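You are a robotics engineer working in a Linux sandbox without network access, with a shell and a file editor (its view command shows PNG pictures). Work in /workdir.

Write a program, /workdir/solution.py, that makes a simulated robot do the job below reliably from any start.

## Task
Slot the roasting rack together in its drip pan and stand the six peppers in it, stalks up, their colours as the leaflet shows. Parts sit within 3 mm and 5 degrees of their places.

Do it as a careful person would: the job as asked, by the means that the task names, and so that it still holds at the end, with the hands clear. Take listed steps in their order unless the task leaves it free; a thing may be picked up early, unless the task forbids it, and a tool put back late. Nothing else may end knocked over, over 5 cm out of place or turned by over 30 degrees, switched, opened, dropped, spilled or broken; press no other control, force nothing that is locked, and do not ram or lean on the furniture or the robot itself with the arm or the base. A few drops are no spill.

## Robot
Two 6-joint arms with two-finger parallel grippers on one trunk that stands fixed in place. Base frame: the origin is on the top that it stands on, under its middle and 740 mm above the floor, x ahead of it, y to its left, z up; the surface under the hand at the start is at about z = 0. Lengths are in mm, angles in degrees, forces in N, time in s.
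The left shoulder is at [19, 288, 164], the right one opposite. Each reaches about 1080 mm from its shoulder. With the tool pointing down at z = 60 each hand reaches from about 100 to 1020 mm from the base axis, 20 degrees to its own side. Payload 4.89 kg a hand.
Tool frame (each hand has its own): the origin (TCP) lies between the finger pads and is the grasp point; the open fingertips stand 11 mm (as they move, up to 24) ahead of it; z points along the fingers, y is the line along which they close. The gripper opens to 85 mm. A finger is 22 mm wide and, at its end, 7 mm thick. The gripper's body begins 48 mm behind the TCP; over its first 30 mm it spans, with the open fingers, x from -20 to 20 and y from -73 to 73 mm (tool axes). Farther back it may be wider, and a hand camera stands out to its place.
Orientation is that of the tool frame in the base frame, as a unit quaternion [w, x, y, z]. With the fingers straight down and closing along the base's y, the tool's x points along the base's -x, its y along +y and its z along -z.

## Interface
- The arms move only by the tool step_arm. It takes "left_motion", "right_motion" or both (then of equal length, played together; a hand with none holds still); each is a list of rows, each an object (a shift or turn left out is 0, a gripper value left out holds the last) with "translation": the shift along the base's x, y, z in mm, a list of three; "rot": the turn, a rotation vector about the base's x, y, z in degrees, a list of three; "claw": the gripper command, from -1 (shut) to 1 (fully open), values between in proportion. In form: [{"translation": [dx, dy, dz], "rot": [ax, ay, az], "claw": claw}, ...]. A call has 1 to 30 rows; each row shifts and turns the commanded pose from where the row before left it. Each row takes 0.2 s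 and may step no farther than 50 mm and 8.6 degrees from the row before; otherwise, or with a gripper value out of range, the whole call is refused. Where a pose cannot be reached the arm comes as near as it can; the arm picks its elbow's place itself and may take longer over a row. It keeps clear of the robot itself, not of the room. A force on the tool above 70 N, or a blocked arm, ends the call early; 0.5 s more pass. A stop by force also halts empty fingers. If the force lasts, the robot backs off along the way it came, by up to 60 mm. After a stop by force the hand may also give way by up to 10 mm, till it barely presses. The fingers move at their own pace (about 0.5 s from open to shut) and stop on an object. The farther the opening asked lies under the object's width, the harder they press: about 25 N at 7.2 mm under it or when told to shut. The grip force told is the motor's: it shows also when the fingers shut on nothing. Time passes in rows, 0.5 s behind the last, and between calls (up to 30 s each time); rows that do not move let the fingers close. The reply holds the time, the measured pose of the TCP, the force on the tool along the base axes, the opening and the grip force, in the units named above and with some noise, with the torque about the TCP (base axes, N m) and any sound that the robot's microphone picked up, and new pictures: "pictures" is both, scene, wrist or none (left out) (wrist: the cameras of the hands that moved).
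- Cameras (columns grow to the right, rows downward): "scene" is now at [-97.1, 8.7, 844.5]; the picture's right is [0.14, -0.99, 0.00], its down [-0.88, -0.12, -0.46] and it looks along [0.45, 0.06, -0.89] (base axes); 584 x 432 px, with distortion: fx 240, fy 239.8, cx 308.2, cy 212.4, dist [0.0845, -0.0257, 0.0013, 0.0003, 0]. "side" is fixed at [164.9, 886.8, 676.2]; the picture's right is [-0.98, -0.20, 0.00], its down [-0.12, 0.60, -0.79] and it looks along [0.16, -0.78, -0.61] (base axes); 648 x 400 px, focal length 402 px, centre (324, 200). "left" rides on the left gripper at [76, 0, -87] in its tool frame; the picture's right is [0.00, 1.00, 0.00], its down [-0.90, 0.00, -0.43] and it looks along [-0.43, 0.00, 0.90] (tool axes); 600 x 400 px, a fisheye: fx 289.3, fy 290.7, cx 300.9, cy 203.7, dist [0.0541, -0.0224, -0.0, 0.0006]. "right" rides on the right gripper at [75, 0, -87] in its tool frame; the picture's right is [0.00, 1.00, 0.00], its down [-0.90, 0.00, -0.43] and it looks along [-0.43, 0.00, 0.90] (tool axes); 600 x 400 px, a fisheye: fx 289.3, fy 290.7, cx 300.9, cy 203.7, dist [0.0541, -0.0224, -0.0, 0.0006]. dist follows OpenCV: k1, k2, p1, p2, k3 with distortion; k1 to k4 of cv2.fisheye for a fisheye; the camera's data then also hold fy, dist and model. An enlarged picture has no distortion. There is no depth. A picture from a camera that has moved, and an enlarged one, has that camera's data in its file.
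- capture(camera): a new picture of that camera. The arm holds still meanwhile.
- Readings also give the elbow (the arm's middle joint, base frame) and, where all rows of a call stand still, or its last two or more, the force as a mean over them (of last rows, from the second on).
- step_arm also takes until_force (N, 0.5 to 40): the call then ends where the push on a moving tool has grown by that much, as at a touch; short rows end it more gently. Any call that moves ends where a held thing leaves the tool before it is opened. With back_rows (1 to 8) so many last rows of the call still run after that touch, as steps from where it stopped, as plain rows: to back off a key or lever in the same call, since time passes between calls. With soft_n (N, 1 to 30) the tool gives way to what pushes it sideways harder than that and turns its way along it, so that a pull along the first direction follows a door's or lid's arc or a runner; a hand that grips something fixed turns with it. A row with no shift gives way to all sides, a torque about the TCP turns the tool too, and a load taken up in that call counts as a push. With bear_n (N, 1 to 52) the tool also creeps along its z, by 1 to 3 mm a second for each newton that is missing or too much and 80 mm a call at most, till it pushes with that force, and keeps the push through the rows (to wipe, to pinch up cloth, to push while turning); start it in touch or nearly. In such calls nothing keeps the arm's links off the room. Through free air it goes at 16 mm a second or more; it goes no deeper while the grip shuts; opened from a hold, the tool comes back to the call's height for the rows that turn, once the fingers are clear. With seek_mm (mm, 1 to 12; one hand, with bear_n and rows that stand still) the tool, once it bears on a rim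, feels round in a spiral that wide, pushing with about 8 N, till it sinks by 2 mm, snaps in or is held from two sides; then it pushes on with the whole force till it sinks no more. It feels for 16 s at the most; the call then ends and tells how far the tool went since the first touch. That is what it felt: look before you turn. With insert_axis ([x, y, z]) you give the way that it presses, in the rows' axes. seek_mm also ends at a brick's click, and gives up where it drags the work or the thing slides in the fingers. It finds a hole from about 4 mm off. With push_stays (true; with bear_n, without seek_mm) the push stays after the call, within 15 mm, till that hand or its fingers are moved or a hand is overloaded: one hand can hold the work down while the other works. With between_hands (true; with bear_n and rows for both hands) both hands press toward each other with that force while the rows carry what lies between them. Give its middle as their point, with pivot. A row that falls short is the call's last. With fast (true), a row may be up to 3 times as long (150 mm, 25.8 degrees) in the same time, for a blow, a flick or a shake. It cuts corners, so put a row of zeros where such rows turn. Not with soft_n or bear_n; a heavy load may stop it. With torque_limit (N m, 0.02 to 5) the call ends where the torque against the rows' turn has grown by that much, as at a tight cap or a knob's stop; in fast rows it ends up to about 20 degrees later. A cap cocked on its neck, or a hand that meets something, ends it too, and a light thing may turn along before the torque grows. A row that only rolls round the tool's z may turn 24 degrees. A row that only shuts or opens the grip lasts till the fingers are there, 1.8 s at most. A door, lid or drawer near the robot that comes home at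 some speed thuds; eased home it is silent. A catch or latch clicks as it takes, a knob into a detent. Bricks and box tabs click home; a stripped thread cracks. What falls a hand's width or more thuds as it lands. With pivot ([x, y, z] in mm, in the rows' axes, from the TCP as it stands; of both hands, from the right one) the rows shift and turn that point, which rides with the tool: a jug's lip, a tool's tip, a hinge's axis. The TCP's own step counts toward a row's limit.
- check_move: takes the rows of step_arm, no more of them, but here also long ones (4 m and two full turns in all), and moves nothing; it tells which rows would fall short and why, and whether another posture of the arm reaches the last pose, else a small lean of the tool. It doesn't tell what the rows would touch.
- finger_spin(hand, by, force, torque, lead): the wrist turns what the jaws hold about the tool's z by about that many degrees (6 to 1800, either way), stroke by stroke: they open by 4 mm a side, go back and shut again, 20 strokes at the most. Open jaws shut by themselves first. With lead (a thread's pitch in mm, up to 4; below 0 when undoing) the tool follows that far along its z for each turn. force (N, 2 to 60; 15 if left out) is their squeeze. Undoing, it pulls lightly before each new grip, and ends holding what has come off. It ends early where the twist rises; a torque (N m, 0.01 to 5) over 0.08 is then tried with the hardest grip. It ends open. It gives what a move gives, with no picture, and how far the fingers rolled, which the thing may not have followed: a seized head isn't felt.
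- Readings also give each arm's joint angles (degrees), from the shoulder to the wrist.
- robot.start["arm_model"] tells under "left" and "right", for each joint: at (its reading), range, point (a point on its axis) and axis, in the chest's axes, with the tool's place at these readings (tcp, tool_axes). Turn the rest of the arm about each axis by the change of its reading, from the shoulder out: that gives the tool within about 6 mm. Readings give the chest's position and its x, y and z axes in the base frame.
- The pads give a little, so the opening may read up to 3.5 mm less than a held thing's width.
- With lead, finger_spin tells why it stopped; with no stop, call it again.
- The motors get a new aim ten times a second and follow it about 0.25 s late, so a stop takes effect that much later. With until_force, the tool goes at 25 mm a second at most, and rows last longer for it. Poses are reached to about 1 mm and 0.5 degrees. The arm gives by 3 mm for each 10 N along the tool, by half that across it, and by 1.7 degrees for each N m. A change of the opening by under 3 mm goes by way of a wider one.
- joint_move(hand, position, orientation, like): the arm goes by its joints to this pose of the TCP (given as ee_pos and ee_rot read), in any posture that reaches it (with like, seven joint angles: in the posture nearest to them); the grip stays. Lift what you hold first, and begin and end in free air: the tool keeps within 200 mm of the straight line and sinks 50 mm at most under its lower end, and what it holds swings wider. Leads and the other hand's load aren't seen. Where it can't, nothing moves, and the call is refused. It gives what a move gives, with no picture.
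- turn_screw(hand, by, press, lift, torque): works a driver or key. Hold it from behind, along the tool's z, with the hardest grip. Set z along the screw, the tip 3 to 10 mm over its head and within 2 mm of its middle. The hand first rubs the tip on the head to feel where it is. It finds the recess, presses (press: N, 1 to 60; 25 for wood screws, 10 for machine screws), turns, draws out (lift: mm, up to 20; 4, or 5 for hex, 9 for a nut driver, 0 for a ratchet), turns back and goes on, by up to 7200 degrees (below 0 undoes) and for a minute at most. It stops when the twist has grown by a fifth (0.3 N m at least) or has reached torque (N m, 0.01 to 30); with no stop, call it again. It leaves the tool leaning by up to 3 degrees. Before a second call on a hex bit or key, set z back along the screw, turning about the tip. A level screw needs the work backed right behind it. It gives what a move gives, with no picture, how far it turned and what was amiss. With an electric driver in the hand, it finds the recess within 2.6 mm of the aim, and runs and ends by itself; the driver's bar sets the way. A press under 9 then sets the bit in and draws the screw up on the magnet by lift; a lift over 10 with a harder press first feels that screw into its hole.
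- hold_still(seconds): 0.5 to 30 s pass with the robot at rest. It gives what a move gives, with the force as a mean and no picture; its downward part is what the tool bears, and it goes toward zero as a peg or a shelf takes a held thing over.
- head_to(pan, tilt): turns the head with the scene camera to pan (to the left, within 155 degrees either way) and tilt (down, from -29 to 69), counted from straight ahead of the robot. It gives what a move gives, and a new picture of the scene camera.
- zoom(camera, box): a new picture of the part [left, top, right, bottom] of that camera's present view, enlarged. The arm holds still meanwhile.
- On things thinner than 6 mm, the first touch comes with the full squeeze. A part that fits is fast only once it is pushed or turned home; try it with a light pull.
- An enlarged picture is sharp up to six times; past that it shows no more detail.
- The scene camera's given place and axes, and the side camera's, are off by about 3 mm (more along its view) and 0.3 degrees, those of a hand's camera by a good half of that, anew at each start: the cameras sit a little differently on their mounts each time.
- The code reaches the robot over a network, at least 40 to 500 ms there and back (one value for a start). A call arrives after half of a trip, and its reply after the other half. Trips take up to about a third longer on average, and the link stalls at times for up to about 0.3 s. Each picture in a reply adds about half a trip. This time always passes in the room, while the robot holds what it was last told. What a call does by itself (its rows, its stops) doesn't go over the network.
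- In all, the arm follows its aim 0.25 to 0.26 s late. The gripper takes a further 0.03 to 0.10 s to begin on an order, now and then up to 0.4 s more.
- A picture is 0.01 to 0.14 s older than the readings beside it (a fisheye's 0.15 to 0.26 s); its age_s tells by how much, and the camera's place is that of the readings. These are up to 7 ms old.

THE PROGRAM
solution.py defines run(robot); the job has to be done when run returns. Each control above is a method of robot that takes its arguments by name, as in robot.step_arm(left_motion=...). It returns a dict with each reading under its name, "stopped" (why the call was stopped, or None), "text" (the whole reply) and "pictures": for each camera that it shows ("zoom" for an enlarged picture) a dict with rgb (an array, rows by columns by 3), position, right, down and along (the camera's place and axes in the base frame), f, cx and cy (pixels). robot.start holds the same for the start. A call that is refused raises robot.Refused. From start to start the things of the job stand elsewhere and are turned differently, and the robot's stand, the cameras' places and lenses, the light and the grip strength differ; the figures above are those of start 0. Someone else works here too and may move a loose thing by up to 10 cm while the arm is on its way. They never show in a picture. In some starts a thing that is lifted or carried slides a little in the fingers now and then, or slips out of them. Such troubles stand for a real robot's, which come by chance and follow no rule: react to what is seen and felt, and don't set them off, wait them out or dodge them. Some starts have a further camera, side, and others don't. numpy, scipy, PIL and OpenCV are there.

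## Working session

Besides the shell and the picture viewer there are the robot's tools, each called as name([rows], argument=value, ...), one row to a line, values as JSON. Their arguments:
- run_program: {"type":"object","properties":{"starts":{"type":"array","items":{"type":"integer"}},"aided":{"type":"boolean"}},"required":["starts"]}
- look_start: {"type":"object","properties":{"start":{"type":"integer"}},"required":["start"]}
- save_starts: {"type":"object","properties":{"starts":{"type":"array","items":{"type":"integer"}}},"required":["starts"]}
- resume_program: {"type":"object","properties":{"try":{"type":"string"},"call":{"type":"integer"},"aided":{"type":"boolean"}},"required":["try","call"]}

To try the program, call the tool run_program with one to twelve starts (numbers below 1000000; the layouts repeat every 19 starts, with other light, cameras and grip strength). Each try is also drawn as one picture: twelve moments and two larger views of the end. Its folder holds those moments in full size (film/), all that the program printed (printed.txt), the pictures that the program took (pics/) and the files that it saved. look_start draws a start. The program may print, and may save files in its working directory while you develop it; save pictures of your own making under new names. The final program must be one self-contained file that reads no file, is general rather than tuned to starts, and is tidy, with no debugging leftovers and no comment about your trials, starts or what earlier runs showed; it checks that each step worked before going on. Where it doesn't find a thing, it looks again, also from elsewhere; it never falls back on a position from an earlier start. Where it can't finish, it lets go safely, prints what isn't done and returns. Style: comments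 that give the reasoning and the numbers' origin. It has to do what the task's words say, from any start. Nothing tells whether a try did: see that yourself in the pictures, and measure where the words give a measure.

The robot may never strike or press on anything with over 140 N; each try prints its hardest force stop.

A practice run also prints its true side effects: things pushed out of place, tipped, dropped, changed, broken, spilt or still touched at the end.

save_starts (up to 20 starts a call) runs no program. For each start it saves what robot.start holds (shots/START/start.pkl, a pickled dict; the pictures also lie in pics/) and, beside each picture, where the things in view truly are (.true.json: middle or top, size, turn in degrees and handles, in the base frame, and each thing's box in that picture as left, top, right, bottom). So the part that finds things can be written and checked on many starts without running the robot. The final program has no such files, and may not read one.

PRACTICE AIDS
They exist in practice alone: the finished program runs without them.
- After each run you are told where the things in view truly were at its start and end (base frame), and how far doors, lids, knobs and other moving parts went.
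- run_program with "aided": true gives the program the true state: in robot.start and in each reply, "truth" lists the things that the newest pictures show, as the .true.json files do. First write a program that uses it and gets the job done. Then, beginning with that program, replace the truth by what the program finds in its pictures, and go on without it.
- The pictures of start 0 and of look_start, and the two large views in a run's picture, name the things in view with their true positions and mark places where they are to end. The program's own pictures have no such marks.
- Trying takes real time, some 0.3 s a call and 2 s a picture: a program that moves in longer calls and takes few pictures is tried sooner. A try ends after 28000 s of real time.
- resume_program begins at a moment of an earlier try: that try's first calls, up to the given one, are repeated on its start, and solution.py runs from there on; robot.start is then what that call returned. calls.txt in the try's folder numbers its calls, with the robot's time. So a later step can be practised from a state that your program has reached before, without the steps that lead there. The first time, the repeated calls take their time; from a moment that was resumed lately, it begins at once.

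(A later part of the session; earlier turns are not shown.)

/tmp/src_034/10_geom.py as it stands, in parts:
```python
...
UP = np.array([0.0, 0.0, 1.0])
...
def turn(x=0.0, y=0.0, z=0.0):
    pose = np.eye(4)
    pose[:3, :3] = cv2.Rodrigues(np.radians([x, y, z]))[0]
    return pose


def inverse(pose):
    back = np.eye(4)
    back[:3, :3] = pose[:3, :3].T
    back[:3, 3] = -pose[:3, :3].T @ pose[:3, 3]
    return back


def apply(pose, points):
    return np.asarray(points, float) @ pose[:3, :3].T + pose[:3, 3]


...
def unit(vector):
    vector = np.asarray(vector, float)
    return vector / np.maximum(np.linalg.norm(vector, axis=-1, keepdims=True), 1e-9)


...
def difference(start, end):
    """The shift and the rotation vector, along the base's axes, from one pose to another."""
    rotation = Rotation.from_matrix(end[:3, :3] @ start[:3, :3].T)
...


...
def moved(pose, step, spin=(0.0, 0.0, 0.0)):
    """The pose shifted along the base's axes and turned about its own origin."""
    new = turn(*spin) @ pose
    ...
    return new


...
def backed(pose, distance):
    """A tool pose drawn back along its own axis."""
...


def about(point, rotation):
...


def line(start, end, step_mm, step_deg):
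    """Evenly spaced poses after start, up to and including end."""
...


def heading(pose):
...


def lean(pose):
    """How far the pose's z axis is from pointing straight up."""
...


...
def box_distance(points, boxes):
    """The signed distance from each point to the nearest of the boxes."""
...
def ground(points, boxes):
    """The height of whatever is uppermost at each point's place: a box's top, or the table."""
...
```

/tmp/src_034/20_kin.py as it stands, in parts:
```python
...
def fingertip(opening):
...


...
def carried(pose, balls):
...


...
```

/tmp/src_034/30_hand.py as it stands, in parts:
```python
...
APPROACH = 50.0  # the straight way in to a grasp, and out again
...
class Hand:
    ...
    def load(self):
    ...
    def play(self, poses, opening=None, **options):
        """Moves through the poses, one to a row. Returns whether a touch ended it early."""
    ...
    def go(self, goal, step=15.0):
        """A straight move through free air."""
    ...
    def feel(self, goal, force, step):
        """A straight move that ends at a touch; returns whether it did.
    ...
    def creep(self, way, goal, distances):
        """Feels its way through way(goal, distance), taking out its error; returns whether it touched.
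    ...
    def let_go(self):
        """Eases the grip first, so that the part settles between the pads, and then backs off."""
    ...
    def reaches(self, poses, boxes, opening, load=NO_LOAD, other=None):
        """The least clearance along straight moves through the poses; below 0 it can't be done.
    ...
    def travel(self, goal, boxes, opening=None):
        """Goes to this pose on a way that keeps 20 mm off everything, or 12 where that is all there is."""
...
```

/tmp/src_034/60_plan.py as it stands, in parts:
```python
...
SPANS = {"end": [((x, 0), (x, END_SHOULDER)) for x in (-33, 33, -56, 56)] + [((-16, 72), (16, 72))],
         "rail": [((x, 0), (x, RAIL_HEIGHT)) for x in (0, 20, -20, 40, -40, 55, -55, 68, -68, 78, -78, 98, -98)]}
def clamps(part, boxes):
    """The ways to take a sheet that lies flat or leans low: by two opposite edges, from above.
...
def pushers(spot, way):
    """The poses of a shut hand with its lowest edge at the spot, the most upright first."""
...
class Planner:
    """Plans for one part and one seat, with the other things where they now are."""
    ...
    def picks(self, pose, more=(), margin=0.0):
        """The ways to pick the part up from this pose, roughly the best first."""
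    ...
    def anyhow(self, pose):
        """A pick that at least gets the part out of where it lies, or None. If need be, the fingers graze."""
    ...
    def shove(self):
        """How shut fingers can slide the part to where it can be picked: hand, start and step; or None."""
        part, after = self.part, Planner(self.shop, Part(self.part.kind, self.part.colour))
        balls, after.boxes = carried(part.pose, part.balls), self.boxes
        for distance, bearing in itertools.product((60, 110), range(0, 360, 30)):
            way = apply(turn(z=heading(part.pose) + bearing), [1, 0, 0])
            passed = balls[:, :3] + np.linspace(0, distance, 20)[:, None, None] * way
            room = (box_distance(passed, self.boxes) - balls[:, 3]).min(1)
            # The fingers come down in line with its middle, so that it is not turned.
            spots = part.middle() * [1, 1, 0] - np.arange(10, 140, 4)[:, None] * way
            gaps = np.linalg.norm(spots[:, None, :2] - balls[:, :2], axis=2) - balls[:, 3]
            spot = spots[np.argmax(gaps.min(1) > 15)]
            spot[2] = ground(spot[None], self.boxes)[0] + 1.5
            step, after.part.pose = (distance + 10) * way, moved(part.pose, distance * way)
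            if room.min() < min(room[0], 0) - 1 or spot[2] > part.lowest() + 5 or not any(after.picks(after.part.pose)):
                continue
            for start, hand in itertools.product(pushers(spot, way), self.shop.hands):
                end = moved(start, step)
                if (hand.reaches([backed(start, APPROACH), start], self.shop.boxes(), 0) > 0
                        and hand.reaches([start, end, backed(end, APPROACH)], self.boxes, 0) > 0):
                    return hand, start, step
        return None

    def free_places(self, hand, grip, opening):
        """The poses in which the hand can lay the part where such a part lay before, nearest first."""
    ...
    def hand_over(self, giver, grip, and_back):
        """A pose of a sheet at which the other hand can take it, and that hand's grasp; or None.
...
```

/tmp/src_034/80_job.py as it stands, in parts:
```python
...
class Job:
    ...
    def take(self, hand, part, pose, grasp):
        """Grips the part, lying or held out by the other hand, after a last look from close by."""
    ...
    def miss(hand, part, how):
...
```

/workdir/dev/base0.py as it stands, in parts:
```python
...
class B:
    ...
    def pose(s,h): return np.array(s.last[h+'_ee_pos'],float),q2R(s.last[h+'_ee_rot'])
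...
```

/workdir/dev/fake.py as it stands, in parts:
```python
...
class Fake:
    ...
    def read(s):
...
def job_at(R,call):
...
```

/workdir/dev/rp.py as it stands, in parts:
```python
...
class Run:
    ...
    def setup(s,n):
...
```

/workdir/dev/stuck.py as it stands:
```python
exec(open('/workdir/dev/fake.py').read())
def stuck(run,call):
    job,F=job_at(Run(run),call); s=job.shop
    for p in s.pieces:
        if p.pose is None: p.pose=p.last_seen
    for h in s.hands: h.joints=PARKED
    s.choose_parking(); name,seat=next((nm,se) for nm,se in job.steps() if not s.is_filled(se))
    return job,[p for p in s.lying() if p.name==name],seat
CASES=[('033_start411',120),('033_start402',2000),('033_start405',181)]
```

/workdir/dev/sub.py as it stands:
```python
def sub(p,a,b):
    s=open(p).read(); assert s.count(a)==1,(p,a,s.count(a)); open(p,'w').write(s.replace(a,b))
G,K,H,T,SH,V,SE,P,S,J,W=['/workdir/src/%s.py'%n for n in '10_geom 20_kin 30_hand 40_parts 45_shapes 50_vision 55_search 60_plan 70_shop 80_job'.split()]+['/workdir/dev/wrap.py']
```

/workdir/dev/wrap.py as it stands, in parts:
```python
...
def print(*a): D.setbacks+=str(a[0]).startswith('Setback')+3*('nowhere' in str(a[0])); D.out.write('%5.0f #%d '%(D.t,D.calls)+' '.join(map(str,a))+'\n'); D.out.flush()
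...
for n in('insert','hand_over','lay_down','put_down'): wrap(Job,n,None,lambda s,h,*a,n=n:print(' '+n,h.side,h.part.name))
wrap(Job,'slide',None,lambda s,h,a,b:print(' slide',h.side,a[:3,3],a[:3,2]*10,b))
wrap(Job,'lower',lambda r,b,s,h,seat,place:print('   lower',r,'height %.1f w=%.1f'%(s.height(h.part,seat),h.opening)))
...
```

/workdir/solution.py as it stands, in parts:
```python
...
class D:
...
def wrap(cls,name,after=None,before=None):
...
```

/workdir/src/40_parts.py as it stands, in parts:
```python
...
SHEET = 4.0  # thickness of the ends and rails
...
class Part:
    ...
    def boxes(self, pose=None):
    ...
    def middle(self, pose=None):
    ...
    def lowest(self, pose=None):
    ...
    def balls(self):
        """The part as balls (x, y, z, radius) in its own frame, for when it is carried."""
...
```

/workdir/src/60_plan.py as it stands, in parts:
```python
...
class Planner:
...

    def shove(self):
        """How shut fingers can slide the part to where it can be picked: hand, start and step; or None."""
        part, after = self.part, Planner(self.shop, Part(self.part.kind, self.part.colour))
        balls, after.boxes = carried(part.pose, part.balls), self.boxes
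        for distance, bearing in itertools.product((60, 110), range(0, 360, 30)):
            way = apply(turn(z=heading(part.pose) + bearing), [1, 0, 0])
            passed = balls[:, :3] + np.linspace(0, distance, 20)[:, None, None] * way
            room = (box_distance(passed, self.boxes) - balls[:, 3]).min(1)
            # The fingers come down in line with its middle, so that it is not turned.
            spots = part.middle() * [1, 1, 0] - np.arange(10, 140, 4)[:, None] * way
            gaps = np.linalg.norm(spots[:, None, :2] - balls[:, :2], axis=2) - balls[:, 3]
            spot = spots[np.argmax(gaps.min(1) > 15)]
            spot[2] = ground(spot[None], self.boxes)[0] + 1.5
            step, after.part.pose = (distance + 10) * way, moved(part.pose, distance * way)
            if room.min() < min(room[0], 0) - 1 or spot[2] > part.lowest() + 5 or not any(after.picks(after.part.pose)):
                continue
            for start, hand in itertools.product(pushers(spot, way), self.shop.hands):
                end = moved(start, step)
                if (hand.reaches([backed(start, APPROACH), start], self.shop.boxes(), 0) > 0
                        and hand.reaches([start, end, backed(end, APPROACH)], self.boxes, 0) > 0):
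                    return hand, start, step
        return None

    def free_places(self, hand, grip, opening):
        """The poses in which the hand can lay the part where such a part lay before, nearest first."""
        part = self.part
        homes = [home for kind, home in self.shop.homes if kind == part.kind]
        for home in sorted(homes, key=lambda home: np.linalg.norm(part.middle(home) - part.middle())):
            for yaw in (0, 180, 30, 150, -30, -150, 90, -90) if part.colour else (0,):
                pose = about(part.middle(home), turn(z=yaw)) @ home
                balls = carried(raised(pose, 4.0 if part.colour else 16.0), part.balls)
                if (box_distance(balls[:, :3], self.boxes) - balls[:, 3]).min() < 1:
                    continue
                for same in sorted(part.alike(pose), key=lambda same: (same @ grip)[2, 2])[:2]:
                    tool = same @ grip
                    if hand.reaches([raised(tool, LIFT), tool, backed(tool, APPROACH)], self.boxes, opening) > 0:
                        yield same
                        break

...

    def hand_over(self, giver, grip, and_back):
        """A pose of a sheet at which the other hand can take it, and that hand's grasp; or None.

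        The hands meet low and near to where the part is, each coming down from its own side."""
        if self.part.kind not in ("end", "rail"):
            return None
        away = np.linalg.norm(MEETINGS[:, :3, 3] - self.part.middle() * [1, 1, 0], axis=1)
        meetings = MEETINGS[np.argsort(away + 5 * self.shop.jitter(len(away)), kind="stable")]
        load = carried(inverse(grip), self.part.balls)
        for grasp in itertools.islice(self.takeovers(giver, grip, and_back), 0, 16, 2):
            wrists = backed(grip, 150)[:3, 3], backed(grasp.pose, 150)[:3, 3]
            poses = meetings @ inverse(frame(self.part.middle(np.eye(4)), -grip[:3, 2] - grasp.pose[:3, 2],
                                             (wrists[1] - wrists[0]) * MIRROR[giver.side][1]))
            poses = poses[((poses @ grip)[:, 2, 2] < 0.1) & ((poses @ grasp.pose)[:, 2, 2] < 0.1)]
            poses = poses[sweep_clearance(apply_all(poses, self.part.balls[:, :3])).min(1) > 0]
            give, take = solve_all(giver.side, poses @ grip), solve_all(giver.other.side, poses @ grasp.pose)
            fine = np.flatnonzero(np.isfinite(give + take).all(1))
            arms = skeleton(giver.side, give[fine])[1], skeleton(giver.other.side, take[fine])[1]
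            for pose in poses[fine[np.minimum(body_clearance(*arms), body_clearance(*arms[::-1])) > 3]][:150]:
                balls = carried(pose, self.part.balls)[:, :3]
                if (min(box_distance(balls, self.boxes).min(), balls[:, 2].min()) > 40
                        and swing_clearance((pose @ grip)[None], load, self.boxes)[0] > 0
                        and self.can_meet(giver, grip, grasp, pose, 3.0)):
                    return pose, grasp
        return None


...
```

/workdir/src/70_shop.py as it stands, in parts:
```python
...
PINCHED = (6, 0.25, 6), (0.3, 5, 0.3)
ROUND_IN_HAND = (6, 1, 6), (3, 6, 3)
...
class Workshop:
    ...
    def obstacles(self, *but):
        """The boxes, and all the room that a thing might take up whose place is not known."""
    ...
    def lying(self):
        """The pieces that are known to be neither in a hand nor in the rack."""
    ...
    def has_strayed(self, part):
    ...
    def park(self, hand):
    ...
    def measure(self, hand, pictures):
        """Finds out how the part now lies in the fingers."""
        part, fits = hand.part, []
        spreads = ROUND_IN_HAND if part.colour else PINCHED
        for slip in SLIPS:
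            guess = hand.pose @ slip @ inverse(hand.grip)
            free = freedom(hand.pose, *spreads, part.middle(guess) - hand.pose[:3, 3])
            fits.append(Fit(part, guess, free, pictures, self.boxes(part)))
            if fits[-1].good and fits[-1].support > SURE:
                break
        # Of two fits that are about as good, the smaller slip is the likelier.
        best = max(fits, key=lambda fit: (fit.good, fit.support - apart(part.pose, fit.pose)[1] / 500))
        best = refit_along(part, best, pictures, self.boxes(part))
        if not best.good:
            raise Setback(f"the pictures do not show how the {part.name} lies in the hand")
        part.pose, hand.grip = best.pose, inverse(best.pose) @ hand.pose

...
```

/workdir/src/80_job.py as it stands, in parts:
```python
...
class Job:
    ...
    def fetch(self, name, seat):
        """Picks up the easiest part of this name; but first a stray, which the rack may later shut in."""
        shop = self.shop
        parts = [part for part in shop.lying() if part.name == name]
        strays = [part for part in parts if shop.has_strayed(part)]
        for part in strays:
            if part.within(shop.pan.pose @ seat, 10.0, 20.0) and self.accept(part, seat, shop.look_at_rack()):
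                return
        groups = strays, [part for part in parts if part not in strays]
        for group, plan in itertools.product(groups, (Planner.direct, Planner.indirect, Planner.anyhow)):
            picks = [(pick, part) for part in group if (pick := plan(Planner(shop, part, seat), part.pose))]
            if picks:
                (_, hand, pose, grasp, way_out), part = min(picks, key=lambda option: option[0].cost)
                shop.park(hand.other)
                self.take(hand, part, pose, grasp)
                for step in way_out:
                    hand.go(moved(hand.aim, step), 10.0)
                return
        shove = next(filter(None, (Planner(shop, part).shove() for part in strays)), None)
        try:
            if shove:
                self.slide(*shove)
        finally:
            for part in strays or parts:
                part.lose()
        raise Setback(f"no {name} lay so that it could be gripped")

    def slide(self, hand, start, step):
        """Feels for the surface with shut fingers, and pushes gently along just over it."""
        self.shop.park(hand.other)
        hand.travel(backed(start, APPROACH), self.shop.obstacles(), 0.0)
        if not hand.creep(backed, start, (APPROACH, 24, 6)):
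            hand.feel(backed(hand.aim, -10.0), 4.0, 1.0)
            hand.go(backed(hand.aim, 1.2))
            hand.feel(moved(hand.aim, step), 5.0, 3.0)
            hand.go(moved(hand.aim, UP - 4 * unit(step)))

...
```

```bash
cd /workdir; python3 - <<'E'
exec(open('dev/sub.py').read())
sub(P,'''        """How shut fingers can slide the part to where it can be picked: hand, start and step; or None."""
        part, after = self.part, Planner(self.shop, Part(self.part.kind, self.part.colour))
        balls, after.boxes = carried(part.pose, part.balls), self.boxes
        for distance, bearing in itertools.product((60, 110), range(0, 360, 30)):
            way = apply(turn(z=heading(part.pose) + bearing), [1, 0, 0])
            passed = balls[:, :3] + np.linspace(0, distance, 20)[:, None, None] * way
            room = (box_distance(passed, self.boxes) - balls[:, 3]).min(1)
''','''        """How shut fingers can slide the part to where it can be picked: hand, start and step; or None.

        Lying peppers do not bar its way, as they roll aside."""
        part, after = self.part, Planner(self.shop, Part(self.part.kind, self.part.colour))
        balls, after.boxes = carried(part.pose, part.balls), self.boxes
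        firm = self.shop.boxes(part, *[other for other in self.shop.lying() if other.colour])
        for distance, bearing in itertools.product((30, 60, 110), range(0, 360, 30)):
            way = apply(turn(z=heading(part.pose) + bearing), [1, 0, 0])
            steps = np.linspace(0, distance, 20)[:, None] * way
            room = (box_distance(balls[:, :3] + steps[:, None], firm) - balls[:, 3]).min(1)
''')
sub(P,"spot[2] = ground(spot[None], self.boxes)[0] + 1.5","spot[2] = ground(spot + steps, self.boxes).max() + 1.5")
E
cat > /tmp/t3.py <<'P'
exec(open('/workdir/dev/stuck.py').read())
src=open('/workdir/src/60_plan.py').read().replace("            if room.min() < min(room[0], 0) - 1","            if DBG: print('   ',distance,bearing,way,'room',room[0].round(1),room.min().round(1),'spot',spot,'low',round(part.lowest(),1),any(after.picks(after.part.pose)),bool(after.anyhow(after.part.pose)))\n            if room.min() < min(room[0], 0) - 1")
exec(src)
for run,call in [('034_start412',430),('034_start416',410)]+CASES:
    DBG=run.startswith('034')
    job,parts,seat=stuck(run,call); s=job.shop
    for p in parts:
        if not s.has_strayed(p): continue
        pl=Planner(s,p,seat); t=time.time(); print(run,p.name,p.middle(),'anyhow',bool(pl.anyhow(p.pose)))
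        r=pl.shove(); print('  shove',r and (r[0].side,r[1][:3,3],r[1][:3,2],r[2]),'%.0f s'%(time.time()-t))
P
python3 /tmp/t3.py | awk '$2!~/^(30|60|120|150|210|240|300|330)$/'
```

```text
034_start412 rail [260.19 447.5   17.62] anyhow False
    30 0 [0. 1. 0.] room -1.0 -1.0 spot [260.05 321.5   11.5 ] low 9.0 True True
  shove ('right', array([260.05, 321.5 ,  36.42]), array([ 0.,  0., -1.]), array([ 0.05, 40.  ,  0.  ])) 5 s
034_start416 end [ 325.17 -157.96   16.61] anyhow False
    30 0 [ 1. -0.  0.] room 1.5 1.5 spot [ 239.17 -157.82   11.5 ] low 12.0 False False
    30 90 [0. 1. 0.] room 1.5 -5.9 spot [ 325.11 -191.96   11.5 ] low 12.0 True True
    30 180 [-1.  0.  0.] room 1.5 1.5 spot [ 411.17 -158.09   11.5 ] low 12.0 False False
    30 270 [-0. -1.  0.] room 1.5 0.4 spot [ 325.25 -103.96   25.5 ] low 12.0 False False
    60 0 [ 1. -0.  0.] room 1.5 1.4 spot [ 239.17 -157.82   11.5 ] low 12.0 False False
    60 90 [0. 1. 0.] room 1.5 -9.2 spot [ 325.11 -191.96   19.  ] low 12.0 True True
    60 180 [-1.  0.  0.] room 1.5 -3.4 spot [ 411.17 -158.09   11.5 ] low 12.0 False False
    60 270 [-0. -1.  0.] room 1.5 0.4 spot [ 325.25 -103.96   25.5 ] low 12.0 True True
    110 0 [ 1. -0.  0.] room 1.5 -3.5 spot [ 239.17 -157.82   11.5 ] low 12.0 True True
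    110 90 [0. 1. 0.] room 1.5 -10.2 spot [ 325.11 -191.96   25.5 ] low 12.0 True True
    110 180 [-1.  0.  0.] room 1.5 -4.0 spot [ 411.17 -158.09   11.5 ] low 12.0 True True
    110 270 [-0. -1.  0.] room 1.5 0.4 spot [ 325.25 -103.96   35.63] low 12.0 False False
  shove None 38 s
033_start411 end [281.44 -35.24  54.04] anyhow True
  shove ('left', array([367.66, -37.27,  37.89]), array([-0.34,  0.24, -0.91]), array([-40. ,  -0.1,   0. ])) 2 s
033_start402 rail [198.4  468.62   0.69] anyhow False
  shove ('left', array([203.59, 598.3 ,  26.4 ]), array([-0.01, -0.34, -0.94]), array([ -1.6 , -39.97,   0.  ])) 1 s
033_start405 end [335.64   8.05  13.2 ] anyhow True
  shove ('left', array([250.09,  -0.72,  26.42]), array([ 0.,  0., -1.]), array([39.79,  4.08,  0.  ])) 1 s
```

```bash
cd /workdir; cat > /tmp/t4.py <<'P'
exec(open('/workdir/dev/stuck.py').read())
job,parts,seat=stuck('034_start416',410); s=job.shop; p=parts[0]; pl=Planner(s,p,seat)
firm=s.boxes(p,*[o for o in s.lying() if o.colour]); pep=[b for o in s.lying() if o.colour for b in o.boxes()]
for g in clamps(p,pl.boxes):
    tool=p.pose@g.pose
    if abs(tool[2,0])>.1: continue
    h=s.hands[1]
    print(apply(g.pose,[0,0,20]),tool[:3,2],'w%.0f o%.0f'%(g.width,g.opening),[round(h.reaches([backed(tool,50),tool],B,o),1) for B in (firm,pep) for o in (g.width,g.width+6,g.opening)])
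P
python3 /tmp/t4.py
```

```text
[-56.    -7.29  31.02] [ 0. -0. -1.] w60 o74 [0.8, 2.3, 4.7, -6.3, -9.2, -12.2]
[-56.    -7.29  31.02] [ 0. -0. -1.] w60 o74 [0.8, 2.3, 4.7, -6.3, -9.2, -12.2]
[-56.    -2.25  30.  ] [ 0.    0.14 -0.99] w60 o69 [1.2, 2.3, 2.9, -8.3, -10.8, -12.2]
[-56.    -2.25  30.  ] [ 0.    0.14 -0.99] w60 o69 [1.2, 2.3, 2.9, -8.3, -10.8, -12.2]
```

```bash
cd /workdir; python3 - <<'E'
exec(open('dev/sub.py').read())
s=open(P).read(); a=s.index("    def shove(self):"); b=s.index("    def free_places(")
s=s[:a]+'''    def shove(self):
        """How shut fingers can slide the part to where it can be picked: hand, start and step; or None.

        Lying peppers roll aside, so they do not bar its way and, at a pinch, not the pick either."""
        part, after = self.part, Planner(self.shop, Part(self.part.kind, self.part.colour))
        balls = carried(part.pose, part.balls)
        firm = self.shop.boxes(part, *[other for other in self.shop.lying() if other.colour])
        for boxes, distance, bearing in itertools.product((self.boxes, firm), (60, 30, 110), range(0, 360, 30)):
            way = apply(turn(z=heading(part.pose) + bearing), [1, 0, 0])
            steps = np.linspace(0, distance, 20)[:, None] * way
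            room = (box_distance(balls[:, :3] + steps[:, None], firm) - balls[:, 3]).min(1)
            # The fingers come down in line with its middle, so that it is not turned.
            spots = part.middle() * [1, 1, 0] - np.arange(10, 140, 4)[:, None] * way
            gaps = np.linalg.norm(spots[:, None, :2] - balls[:, :2], axis=2) - balls[:, 3]
            spot = spots[np.argmax(gaps.min(1) > 15)]
            spot[2] = ground(spot + steps, self.boxes).max() + 1.5
            step, after.part.pose, after.boxes = (distance + 10) * way, moved(part.pose, steps[-1]), boxes
            if room.min() < min(room[0], 0) - 1 or spot[2] > part.lowest() + 5 or not any(after.picks(after.part.pose)):
                continue
            for start, hand in itertools.product(pushers(spot, way), self.shop.hands):
                end = moved(start, step)
                if (hand.reaches([backed(start, APPROACH), start], self.shop.boxes(), 0) > 0
                        and hand.reaches([start, end, backed(end, APPROACH)], self.boxes, 0) > 0):
                    return hand, start, step
        return None

'''+s[b:]
open(P,'w').write(s)
sub(J,'''                self.take(hand, part, pose, grasp)
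                for step in way_out:
                    hand.go(moved(hand.aim, step), 10.0)
                return
''','''                self.take(hand, part, pose, grasp)
                self.draw_out(hand, way_out)
                return
''')
sub(J,'''    def slide(self, hand, start, step):''','''    def draw_out(self, hand, steps):
        """Lifts the part off its place. Sideways it goes by touch: had it sagged, it would drag the board along."""
        part, start = hand.part, hand.aim
        for step in steps:
            if step[2] > 0:
                hand.go(moved(hand.aim, step), 10.0)
            elif hand.feel(moved(hand.aim, step), 4.0, 4.0):
                hand.go(moved(start, steps[0]), 5.0)
                hand.feel(start, 4.0, 1.5)
                hand.let_go()
                self.miss(hand, part, "felt something catch")

    def slide(self, hand, start, step):''')
E
sed -i 's/DBG=run.startswith(.034.)/DBG=False/' /tmp/t3.py; python3 /tmp/t3.py; python3 -c "
exec(open('/workdir/src/10_geom.py').read())
print([apply(turn(z=b),[100,0,0])[2] for b in range(0,360,30)])"
```

```text
034_start412 rail [260.19 447.5   17.62] anyhow False
  shove ('right', array([260.05, 321.5 ,  36.42]), array([ 0.,  0., -1.]), array([ 0.08, 70.  ,  0.  ])) 3 s
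034_start416 end [ 325.17 -157.96   16.61] anyhow False
  shove ('left', array([ 239.17, -157.82,   36.42]), array([ 0.,  0., -1.]), array([70.  , -0.11,  0.  ])) 4 s
033_start411 end [281.44 -35.24  54.04] anyhow True
  shove ('left', array([367.46, -42.42,  35.42]), array([-0.  ,  0.5 , -0.87]), array([-70.  ,  -0.18,   0.  ])) 2 s
033_start402 rail [198.4  468.62   0.69] anyhow False
  shove ('left', array([201.83, 598.37,  27.62]), array([-0.26, -0.33, -0.91]), array([ -2.8 , -69.94,   0.  ])) 1 s
033_start405 end [335.64   8.05  13.2 ] anyhow True
  shove ('left', array([250.09,  -0.72,  26.42]), array([ 0.,  0., -1.]), array([39.79,  4.08,  0.  ])) 1 s
[np.float64(0.0), np.float64(0.0), np.float64(0.0), np.float64(0.0), np.float64(0.0), np.float64(0.0), np.float64(0.0), np.float64(0.0), np.float64(0.0), np.float64(0.0), np.float64(0.0), np.float64(0.0)]
```

```bash
cd /workdir; dev/build.sh 034_start412 395
```

```text
resume at call 393
```

resume_program(try="034_start412", call=393, aided=true)

```text
start 412: the program ran to its end; ended at 1898 s after 630 calls; force stops 0; side effects: none; picture: runs/035_start412/film.png
truly, at the start (base frame, mm): drip pan middle [308.0, 165.0, 13.0], turned -96.0 degrees; rack end middle [290.0, -10.0, 51.0], turned 0.0 degrees; rack rail middle [190.0, 455.0, 26.0], turned -90.0 degrees; rack end middle [290.0, -57.0, 51.0], turned 0.0 degrees; rack rail middle [238.0, 455.0, 26.0], turned -90.0 degrees; holed plate middle [340.0, 455.0, 24.0], turned -90.0 degrees; red pepper middle [348.0, -173.0, 24.0], turned -4.0 degrees; yellow pepper middle [232.0, -120.0, 24.0], turned 4.0 degrees; green pepper middle [232.0, -226.0, 24.0], turned 3.0 degrees; green pepper middle [348.0, -120.0, 24.0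], turned -175.0 degrees; yellow pepper middle [348.0, -226.0, 24.0], turned 178.0 degrees; red pepper middle [232.0, -173.0, 24.0], turned 174.0 degrees; roasting rack leaflet middle [559.0, 207.0, 133.0], turned -91.0 degrees; pepper board middle [290.0, -125.0, 12.0], turned -90.0 degrees; blue dish cloth middle [281.0, -372.0, 19.0]; rack board middle [290.0, 455.0, 11.0], turned -90.0 degrees
truly, at the end (base frame, mm): drip pan middle [308.0, 165.0, 13.0], turned -96.0 degrees; rack end middle [298.0, 70.0, 46.0], turned -7.0 degrees; rack rail middle [362.0, 159.0, 49.0], turned -96.0 degrees; rack end middle [319.0, 259.0, 46.0], turned -6.0 degrees; rack rail middle [255.0, 170.0, 49.0], turned 84.0 degrees; holed plate middle [309.0, 164.0, 79.0], turned -96.0 degrees; red pepper middle [283.0, 223.0, 67.0], turned 79.0 degrees; yellow pepper middle [341.0, 161.0, 67.0], turned -125.0 degrees; green pepper middle [271.0, 112.0, 67.0], turned 100.0 degrees; green pepper middle [347.0, 216.0, 67.0], turned -129.0 degrees; yellow pepper middle [277.0, 168.0, 67.0], turned 41.0 degrees; red pepper middle [335.0, 105.0, 67.0], turned 121.0 degrees
```

```bash
cd /workdir; d=$(ls -d runs/* | tail -1); echo $d; grep -v "creep False\|sightings\|measure" $d/log.txt | cut -c1-160 | head -40; tail -3 $d/log.txt | cut -c1-400; dev/build.sh 034_start416 385
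```

```text
runs/035_start412
  701 #397   locate rail
  770 #426   board rack board err[-0.8  0.6  0.5] yaw-0.3 lean0.0/0
  770 #426   board pepper board at [ 290.6 -123.9   11.5]
  770 #426   located rail True err[ 0.2  0.6 -1.3] yaw-0.0 lean116.8/115
  770 #426  slide right [260.2 321.6  36.4] [  0.0   0.0 -10.0] [ 0.0 70.0  0.0]
  801 #437      touch f5 short 58.1 [0.5, -0.7, -0.4]
  802 #438 Setback: no rail lay so that it could be gripped.
  813 #445   locate rail
  885 #475   board rack board err[-0.8 -0.1  0.5] yaw-0.2 lean0.0/0
  885 #475   board pepper board at [ 290.6 -123.9   11.5]
  885 #475   located rail True err[-0.4  0.4 -1.3] yaw-0.1 lean114.6/115
  885 #475  slide right [260.5 333.4  36.4] [  0.0   0.0 -10.0] [ 0.1 70.0  0.0]
  915 #486      touch f5 short 56.7 [0.0, 0.5, 0.7]
  916 #487 Setback: no rail lay so that it could be gripped.
  928 #494   locate rail
  993 #522   board rack board err[-0.7 -0.0  0.5] yaw-0.3 lean0.0/0
  993 #522   board pepper board at [ 290.6 -123.9   11.5]
  993 #522   located rail True err[-0.2  0.5 -1.4] yaw0.0 lean114.8/115
  993 #522  take rail left cost 74 at [260.8 471.5  17.6] tip [98.4 -1.5 16.7] dir [-2.6 -8.8  4.1] touch cpu 71
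 1006 #528      fit308 take rail s0.59 n404 moved[-0.3 -1.6 -0.6] err[-0.5 -1.1 -2.0] yaw0.0 lean115.0/115
 1015 #533      touch f4 short 3.2 [-0.6, -0.2, 0.9]
 1018 #535    gripped w=30.0
 1020 #536  hand_over left rail
 1046 #546 Setback: the pictures do not show how the rail lies in the hand.
 1051 #548  hand_over left rail
 1067 #558 Setback: the pictures do not show how the rail lies in the hand.
 1072 #560  hand_over left rail
 1090 #570 Setback: the pictures do not show how the rail lies in the hand.
 1094 #572  hand_over left rail
 1112 #582 Setback: the pictures do not show how the rail lies in the hand.
 1118 #584  put_down left rail
 1118 #584  lay_down left rail
 1161 #603   locate rail
 1219 #629   board rack board err[-0.8 -0.4  0.5] yaw-0.1 lean0.0/0
 1219 #629   board pepper board at [ 290.6 -123.9   11.5]
 1219 #629   located rail True err[ 0.4 -0.0 -0.4] yaw0.1 lean169.0/169
 1219 #629  take rail left cost 8 at [435.4 454.0  35.6] tip [ 0.6 -0.0 21.9] dir [-2.6  0.0  9.7]  cpu 112
 1238 #635      fit508 take rail s0.80 n194 moved[-0.4  0.3  0.1] err[ 0.1  0.3 -0.4] yaw0.1 lean169.0/169
 1247 #640    gripped w=3.9
 1248 #641  hand_over left rail
 1898 #1022 The rack is built and the peppers stand in it.
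 1898 #1023 FINAL end[96  0 46]/0 rail[ 0 54 49]/0 end[-95   1  46]/0 rail[  1 -53  49]/0 hole[ 1  1 79]/0 red [-55 -31  67]/1 yell[ 1 33 67]/4 gree[ 57 -31  67]/1 gree[-55  33  67]/1 yell[  0 -31  67]/0 red [57 33 67]/1
 1898 #1023 cpu 168
resume at call 381
```

resume_program(try="034_start416", call=381, aided=true)

```text
start 416: the program ran to its end; ended at 1644 s after 434 calls; force stops 0; side effects: none; picture: runs/036_start416/film.png
truly, at the start (base frame, mm): drip pan middle [301.0, 118.0, 13.0], turned -155.0 degrees; rack end middle [340.0, -60.0, 51.0], turned 0.0 degrees; rack rail middle [228.0, 421.0, 26.0], turned -97.0 degrees; rack end middle [340.0, -107.0, 51.0], turned 0.0 degrees; rack rail middle [276.0, 414.0, 26.0], turned -97.0 degrees; holed plate middle [377.0, 401.0, 24.0], turned -97.0 degrees; red pepper middle [398.0, -223.0, 24.0], turned -4.0 degrees; yellow pepper middle [282.0, -170.0, 24.0], turned 4.0 degrees; green pepper middle [282.0, -276.0, 24.0], turned 3.0 degrees; green pepper middle [398.0, -170.0, 24.0], turned -175.0 degrees; yellow pepper middle [398.0, -276.0, 24.0], turned 178.0 degrees; red pepper middle [282.0, -223.0, 24.0], turned 174.0 degrees; roasting rack leaflet middle [607.0, 98.0, 133.0], turned -91.0 degrees; blue dish cloth middle [331.0, -422.0, 19.0]; pepper board middle [340.0, -175.0, 12.0], turned -90.0 degrees
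truly, at the end (base frame, mm): drip pan middle [301.0, 118.0, 13.0], turned -155.0 degrees; rack end middle [215.0, 77.0, 46.0], turned -65.0 degrees; rack rail middle [228.0, 421.0, 26.0], turned -97.0 degrees; rack end middle [389.0, -167.0, 17.0], turned -3.0 degrees; rack rail middle [276.0, 414.0, 26.0], turned -97.0 degrees; holed plate middle [377.0, 401.0, 24.0], turned -97.0 degrees; red pepper middle [399.0, -229.0, 24.0], turned -3.0 degrees; yellow pepper middle [279.0, -196.0, 24.0], turned 80.0 degrees; green pepper middle [282.0, -276.0, 24.0], turned 6.0 degrees; green pepper middle [413.0, -200.0, 28.0], turned 99.0 degrees; yellow pepper middle [398.0, -276.0, 24.0], turned 172.0 degrees; red pepper middle [280.0, -227.0, 24.0], turned -157.0 degrees; pepper board middle [340.0, -175.0, 12.0], turned -90.0 degrees; roasting rack leaflet middle [607.0, 98.0, 133.0], turned -91.0 degrees; blue dish cloth middle [331.0, -422.0, 19.0]
```

```bash
cd /workdir; d=$(ls -d runs/* | tail -1); echo $d; grep -v "creep False\|sightings\|measure\|board" $d/log.txt | cut -c1-160 | head -34; grep -c Setback $d/log.txt; tail -3 $d/log.txt | cut -c1-400; awk '$1>=1018 && $1<=1161' runs/035_start412/log.txt | cut -c1-170; python3 - <<'P'
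import glob,cv2,numpy as np,pickle
L=pickle.load(open('runs/035_start412/log.pkl','rb'))
f=sorted(glob.glob('runs/035_start412/pics/*.png'),key=lambda s:int(s.split('/')[-1].split('_')[0]))
off=len(f)-1-len(L['pics']); ims=[]
for i,p in enumerate(L['pics']):
    if 544<=p['call']<=558 or 590<p['call']<600: print(p['call'],p['cam'],f[i+off]); m=cv2.imread(f[i+off]); ims.append(cv2.resize(m,(int(m.shape[1]*300/m.shape[0]),300),interpolation=cv2.INTER_AREA))
cv2.imwrite('/tmp/o.png',np.vstack([np.hstack(ims[k:k+2]) for k in range(0,len(ims),2)]))
P
```

```text
runs/036_start416
  698 #385   locate end
  750 #409   located end True err[ 0.3  0.3 -1.3] yaw-0.1 lean98.0/98
  750 #409  slide left [ 239.3 -157.6   36.4] [  0.0   0.0 -10.0] [70.0 -0.1  0.0]
  772 #417      touch f4 short 1.4 [0.5, 0.8, -0.2]
  779 #420 Setback: no end lay so that it could be gripped.
  791 #427   locate end
  847 #453   located end True err[ 0.2  0.5 -1.0] yaw-0.0 lean97.1/97
  847 #453   locate green pepper
  890 #477   located green pepper True err[ 0.3  0.8 -1.3] yaw85.2 lean74.9/74
  890 #477 Setback: no end lay so that it could be gripped.
  890 #477   locate end
  952 #502   located end True err[ 0.4  0.1 -1.1] yaw-0.1 lean96.8/97
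  952 #502 Setback: no end lay so that it could be gripped.
  952 #502   locate end
 1015 #527   located end True err[ 0.3  0.1 -1.0] yaw-0.1 lean96.9/97
 1015 #527 Setback: no end lay so that it could be gripped.
 1015 #527   locate end
 1074 #552   located end True err[ 0.3  0.2 -1.1] yaw-0.1 lean96.5/97
 1074 #552 Setback: no end lay so that it could be gripped.
 1074 #552   locate end
 1129 #577   located end True err[ 0.3  0.6 -1.2] yaw-0.1 lean96.6/97
 1129 #577 Setback: no end lay so that it could be gripped.
 1129 #577   locate end
 1194 #603   located end True err[ 0.1  0.3 -1.4] yaw-0.1 lean96.8/97
 1194 #603 Setback: no end lay so that it could be gripped.
 1194 #603   locate end
 1255 #628   located end True err[ 0.4  0.1 -0.9] yaw-0.1 lean96.5/97
 1255 #628 Setback: no end lay so that it could be gripped.
 1255 #628  inspect
 1255 #628   locate end
 1305 #652   located end True err[ 0.2  0.6 -1.4] yaw-0.2 lean96.6/97
 1334 #667 Setback: no end lay so that it could be gripped.
 1334 #667   locate end
 1392 #693   located end True err[ 0.2  0.4 -1.0] yaw-0.1 lean97.1/97
15
KeyError: 'abort'

 1644 #815 cpu 302
 1018 #535    gripped w=30.0
 1020 #536  hand_over left rail
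 1046 #546      fit327(18) measure rail s0.34 n229 moved[ 0.7 -3.6 -0.7] 0.4deg !!err[-2.5 -2.2 -0.9] yaw-0.4 lean28.8/85
 1046 #546 Setback: the pictures do not show how the rail lies in the hand.
 1051 #548  hand_over left rail
 1067 #558      fit345(18) measure rail s0.34 n232 moved[ 0.7 -4.3 -0.8] 0.4deg !!err[-2.3 -2.6 -1.3] yaw0.5 lean29.2/85
 1067 #558 Setback: the pictures do not show how the rail lies in the hand.
 1072 #560  hand_over left rail
 1090 #570      fit347(18) measure rail s0.30 n232 moved[ 1.8  2.4 -0.0] 0.2deg !!err[-1.9  2.8  0.4] yaw-0.0 lean33.6/99
 1090 #570 Setback: the pictures do not show how the rail lies in the hand.
 1094 #572  hand_over left rail
 1112 #582      fit381(18) measure rail s0.29 n258 moved[ 13.0 -49.1  -3.2] 1.0deg !!err[  9.1 -47.5  -4.3] yaw0.5 lean28.3/85
 1112 #582 Setback: the pictures do not show how the rail lies in the hand.
 1118 #584  put_down left rail
 1118 #584  lay_down left rail
 1144 #595      fit382(18) measure rail s0.23 n220 moved[6.2 0.0 6.0] 0.5deg !!err[8.9 0.1 9.5] yaw0.2 lean113.8/165
 1152 #599      creep False [-0.6  0.4 -1.2] [-0.2  0.5  0.1]
 1161 #603   locate rail
545 left runs/035_start412/pics/597_left.png
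546 zoom runs/035_start412/pics/598_zoom.png
557 left runs/035_start412/pics/609_left.png
558 zoom runs/035_start412/pics/610_zoom.png
594 left runs/035_start412/pics/648_left.png
595 zoom runs/035_start412/pics/649_zoom.png
```

View /tmp/o.png

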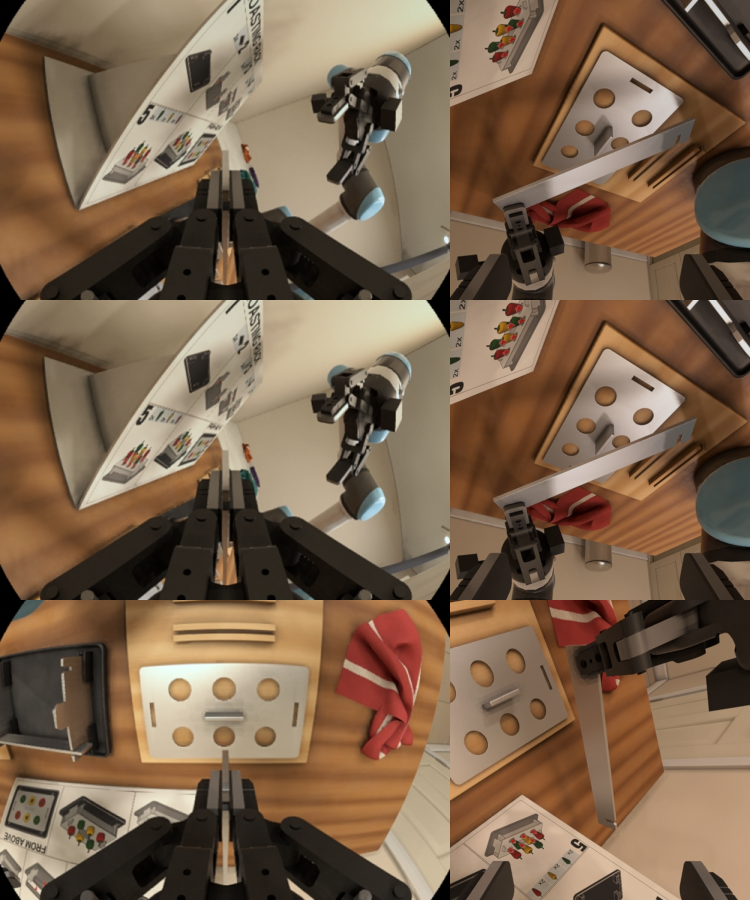

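```bash
cd /workdir; cp -r src /tmp/src_036; python3 - <<'E'
exec(open('dev/sub.py').read())
sub(S,'''        spreads = ROUND_IN_HAND if part.colour else PINCHED
''','''        spreads = ROUND_IN_HAND if part.colour else PINCHED
        if not part.colour and hand.opening < 2 * SHEET and abs(hand.grip[1, 1]) < 0.9:
            # Clamped by its edges, it has tipped over between the pads, which now hold its faces.
            roll = (90 - np.degrees(np.arctan2(hand.grip[2, 1], hand.grip[1, 1]))) % 180 - 90
            hand.grip = about(apply(hand.grip, fingertip(SHEET) * UP) * UP, turn(x=roll)) @ hand.grip
''')
s=open(P).read(); a=s.index("    def shove(self):"); b=s.index("    def free_places(")
s=s[:a]+'''    def touch_spots(self, steps):
        """Where fingers may come down to slide the part by these steps, and whether that is on top of it.

        They act in line with its middle, so that it is not turned."""
        part, balls = self.part, carried(self.part.pose, self.part.balls)
        spots = part.middle() * [1, 1, 0] - np.arange(10, 140, 4)[:, None] * unit(steps[-1])
        gaps = np.linalg.norm(spots[:, None, :2] - balls[:, :2], axis=2) - balls[:, 3]
        behind = spots[np.argmax(gaps.min(1) > 15)]
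        behind[2] = ground(behind + steps, self.boxes).max() + 1.5
        if behind[2] < part.lowest() + 5:
            yield behind, False
        if part.kind in SPANS and abs(part.pose[2, 1]) > 0.9:
            yield part.middle() + SHEET * UP, True

    def shove(self):
        """The arguments for Job.slide that bring the part to where it can be picked, or None.

        Lying peppers roll aside, so they do not bar its way and, at a pinch, not the pick either."""
        part, after = self.part, Planner(self.shop, Part(self.part.kind, self.part.colour))
        balls = carried(part.pose, part.balls)
        firm = self.shop.boxes(part, *[other for other in self.shop.lying() if other.colour])
        for boxes, distance, bearing in itertools.product((self.boxes, firm), (20, 40, 70, 110), range(0, 360, 30)):
            way = apply(turn(z=heading(part.pose) + bearing), [1, 0, 0])
            steps = np.linspace(0, distance, 20)[:, None] * way
            room = (box_distance(balls[:, :3] + steps[:, None], firm) - balls[:, 3]).min(1)
            after.part.pose, after.boxes = moved(part.pose, steps[-1]), boxes
            if room.min() < min(room[0], 0) - 1 or not any(after.picks(after.part.pose)):
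                continue
            for spot, on_top in self.touch_spots(steps):
                for start, hand in itertools.product(pushers(spot, way), self.shop.hands):
                    end = moved(start, (distance + (0 if on_top else 10)) * way)
                    if (hand.reaches([backed(start, APPROACH), start], self.shop.boxes(), 0) > 0
                            and hand.reaches([start, end, backed(end, APPROACH)], self.boxes, 0) > 0):
                        return hand, start, difference(start, end)[0], on_top
        return None

'''+s[b:]
open(P,'w').write(s)
s=open(J).read(); a=s.index("    def slide(self"); b=s.index("    def hand_over(")
s=s[:a]+'''    def slide(self, hand, start, step, on_top):
        """Feels down with shut fingers; then drags what they rest on, or pushes gently along just over it."""
        self.shop.park(hand.other)
        hand.travel(backed(start, APPROACH), self.shop.obstacles(), 0.0)
        if hand.creep(backed, start, (APPROACH, 24, 6)):
            return
        hand.feel(backed(hand.aim, -12.0), 4.0, 1.0)
        if on_top:
            hand.play([hand.aim] * 4 + line(hand.aim, moved(hand.aim, step), 3.0, 3.0), bear_n=8.0)
        else:
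            hand.go(backed(hand.aim, 1.2))
            hand.feel(moved(hand.aim, step), 5.0, 3.0)
            hand.go(moved(hand.aim, UP - 4 * unit(step)))

'''+s[b:]
open(J,'w').write(s)
sub(W,"lambda s,h,a,b:print(' slide',h.side,a[:3,3],a[:3,2]*10,b)","lambda s,h,a,b,c:print(' slide',h.side,a[:3,3],a[:3,2]*10,b,c)")
E
cat > /tmp/t3.py <<'P'
exec(open('/workdir/dev/stuck.py').read())
for run,call in [('034_start412',430),('034_start416',410),('036_start416',505)]+CASES[1:2]:
    job,parts,seat=stuck(run,call); s=job.shop
    for p in parts:
        if not s.has_strayed(p): continue
        pl=Planner(s,p,seat); t=time.time(); print(run,p.name,p.middle(),'anyhow',bool(pl.anyhow(p.pose)))
        r=pl.shove(); print('  shove',r and (r[0].side,r[1][:3,3],r[1][:3,2],r[2],r[3]),'%.0f s'%(time.time()-t))
# tipped rail
R=Run('035_start412'); R.L['off']=len(R.files)-1-len(R.L['pics'])
for n in (327,345,347,382):
    f,part,pics=R.setup(n); job,F=job_at(R,f['call']); s=job.shop; h=s.hands[0]
    first=min(k for k,g in enumerate(R.L['fits']) if g['call']==f['call'])
    h.pose=R.L['fits'][first]['guess']@h.grip; h.part.pose=h.pose@inverse(h.grip); h.opening=4
    try: s.measure(h,pics); print(n,h.part.middle(),lean(h.part.pose),[(t['centre'],t['tilt']) for t in pics[1].truth if t['name']=='rack rail'])
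    except Setback as e: print(n,e)
P
python3 /tmp/t3.py
```

```text
034_start412 rail [260.19 447.5   17.62] anyhow False
  shove ('right', array([260.05, 321.5 ,  36.42]), array([ 0.,  0., -1.]), array([ 0.03, 30.  ,  0.  ]), False) 3 s
034_start416 end [ 325.17 -157.96   16.61] anyhow False
  shove ('left', array([ 239.17, -157.82,   36.42]), array([ 0.,  0., -1.]), array([30.  , -0.05,  0.  ]), False) 10 s
036_start416 end [ 389.4  -166.93   15.91] anyhow False
  shove ('left', array([ 389.4 , -166.93,   44.83]), array([ 0.,  0., -1.]), array([-17.83,  -9.05,   0.  ]), True) 2 s
033_start402 rail [198.4  468.62   0.69] anyhow False
  shove ('right', array([198.6 , 464.46,  30.81]), array([-0.37,  0.19, -0.91]), array([-9.3 , 17.71,  0.  ]), True) 1 s
327 [383.99 397.64 140.29] 85.21095702357813 [([361.0, 159.0, 49.0], 0), ([383.0, 398.0, 139.0], 85)]
345 [384.22 397.42 141.79] 85.561785958262 [([361.0, 159.0, 49.0], 0), ([383.0, 398.0, 141.0], 85)]
347 [386.98 399.22 141.41] 98.42469484551883 [([361.0, 159.0, 49.0], 0), ([384.0, 400.0, 140.0], 99)]
382 [432.82 456.94 149.75] 164.96570012597186 [([361.0, 159.0, 49.0], 0), ([432.0, 456.0, 150.0], 165)]
```

```bash
cd /workdir; cat > dev/onestep.py <<'P'

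# ---- practice only: stop once one more part is seated
D.n0=None; D.setbacks=6
def _stage1(job,name,seat):
    k=len(job.shop.pan.riders)
    if D.n0 is None: D.n0=k
    if k>D.n0: print('STEP DONE'); raise KeyError('done')
wrap(Job,'advance',None,_stage1)
P
dev/build.sh 034_start416 385; cat dev/onestep.py >> solution.py
```

```text
resume at call 381
```

resume_program(try="034_start416", call=381, aided=true)

```text
start 416: the program ran to its end; ended at 1577 s after 474 calls; force stops 0; side effects: none; picture: runs/037_start416/film.png
truly, at the start (base frame, mm): drip pan middle [301.0, 118.0, 13.0], turned -155.0 degrees; rack end middle [340.0, -60.0, 51.0], turned 0.0 degrees; rack rail middle [228.0, 421.0, 26.0], turned -97.0 degrees; rack end middle [340.0, -107.0, 51.0], turned 0.0 degrees; rack rail middle [276.0, 414.0, 26.0], turned -97.0 degrees; holed plate middle [377.0, 401.0, 24.0], turned -97.0 degrees; red pepper middle [398.0, -223.0, 24.0], turned -4.0 degrees; yellow pepper middle [282.0, -170.0, 24.0], turned 4.0 degrees; green pepper middle [282.0, -276.0, 24.0], turned 3.0 degrees; green pepper middle [398.0, -170.0, 24.0], turned -175.0 degrees; yellow pepper middle [398.0, -276.0, 24.0], turned 178.0 degrees; red pepper middle [282.0, -223.0, 24.0], turned 174.0 degrees; roasting rack leaflet middle [607.0, 98.0, 133.0], turned -91.0 degrees; blue dish cloth middle [331.0, -422.0, 19.0]; pepper board middle [340.0, -175.0, 12.0], turned -90.0 degrees
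truly, at the end (base frame, mm): drip pan middle [301.0, 118.0, 13.0], turned -155.0 degrees; rack end middle [215.0, 77.0, 46.0], turned -65.0 degrees; rack rail middle [228.0, 421.0, 26.0], turned -97.0 degrees; rack end middle [387.0, 158.0, 46.0], turned 115.0 degrees; rack rail middle [276.0, 414.0, 26.0], turned -97.0 degrees; holed plate middle [377.0, 401.0, 24.0], turned -97.0 degrees; red pepper middle [405.0, -266.0, 24.0], turned -81.0 degrees; yellow pepper middle [265.0, -202.0, 24.0], turned 37.0 degrees; green pepper middle [281.0, -279.0, 24.0], turned -22.0 degrees; green pepper middle [412.0, -220.0, 24.0], turned -166.0 degrees; yellow pepper middle [399.0, -293.0, 24.0], turned 95.0 degrees; red pepper middle [271.0, -247.0, 24.0], turned 172.0 degrees; roasting rack leaflet middle [607.0, 98.0, 133.0], turned -91.0 degrees; rack board middle [327.0, 408.0, 11.0], turned -97.0 degrees; pepper board middle [340.0, -177.0, 12.0], turned -90.0 degrees
```

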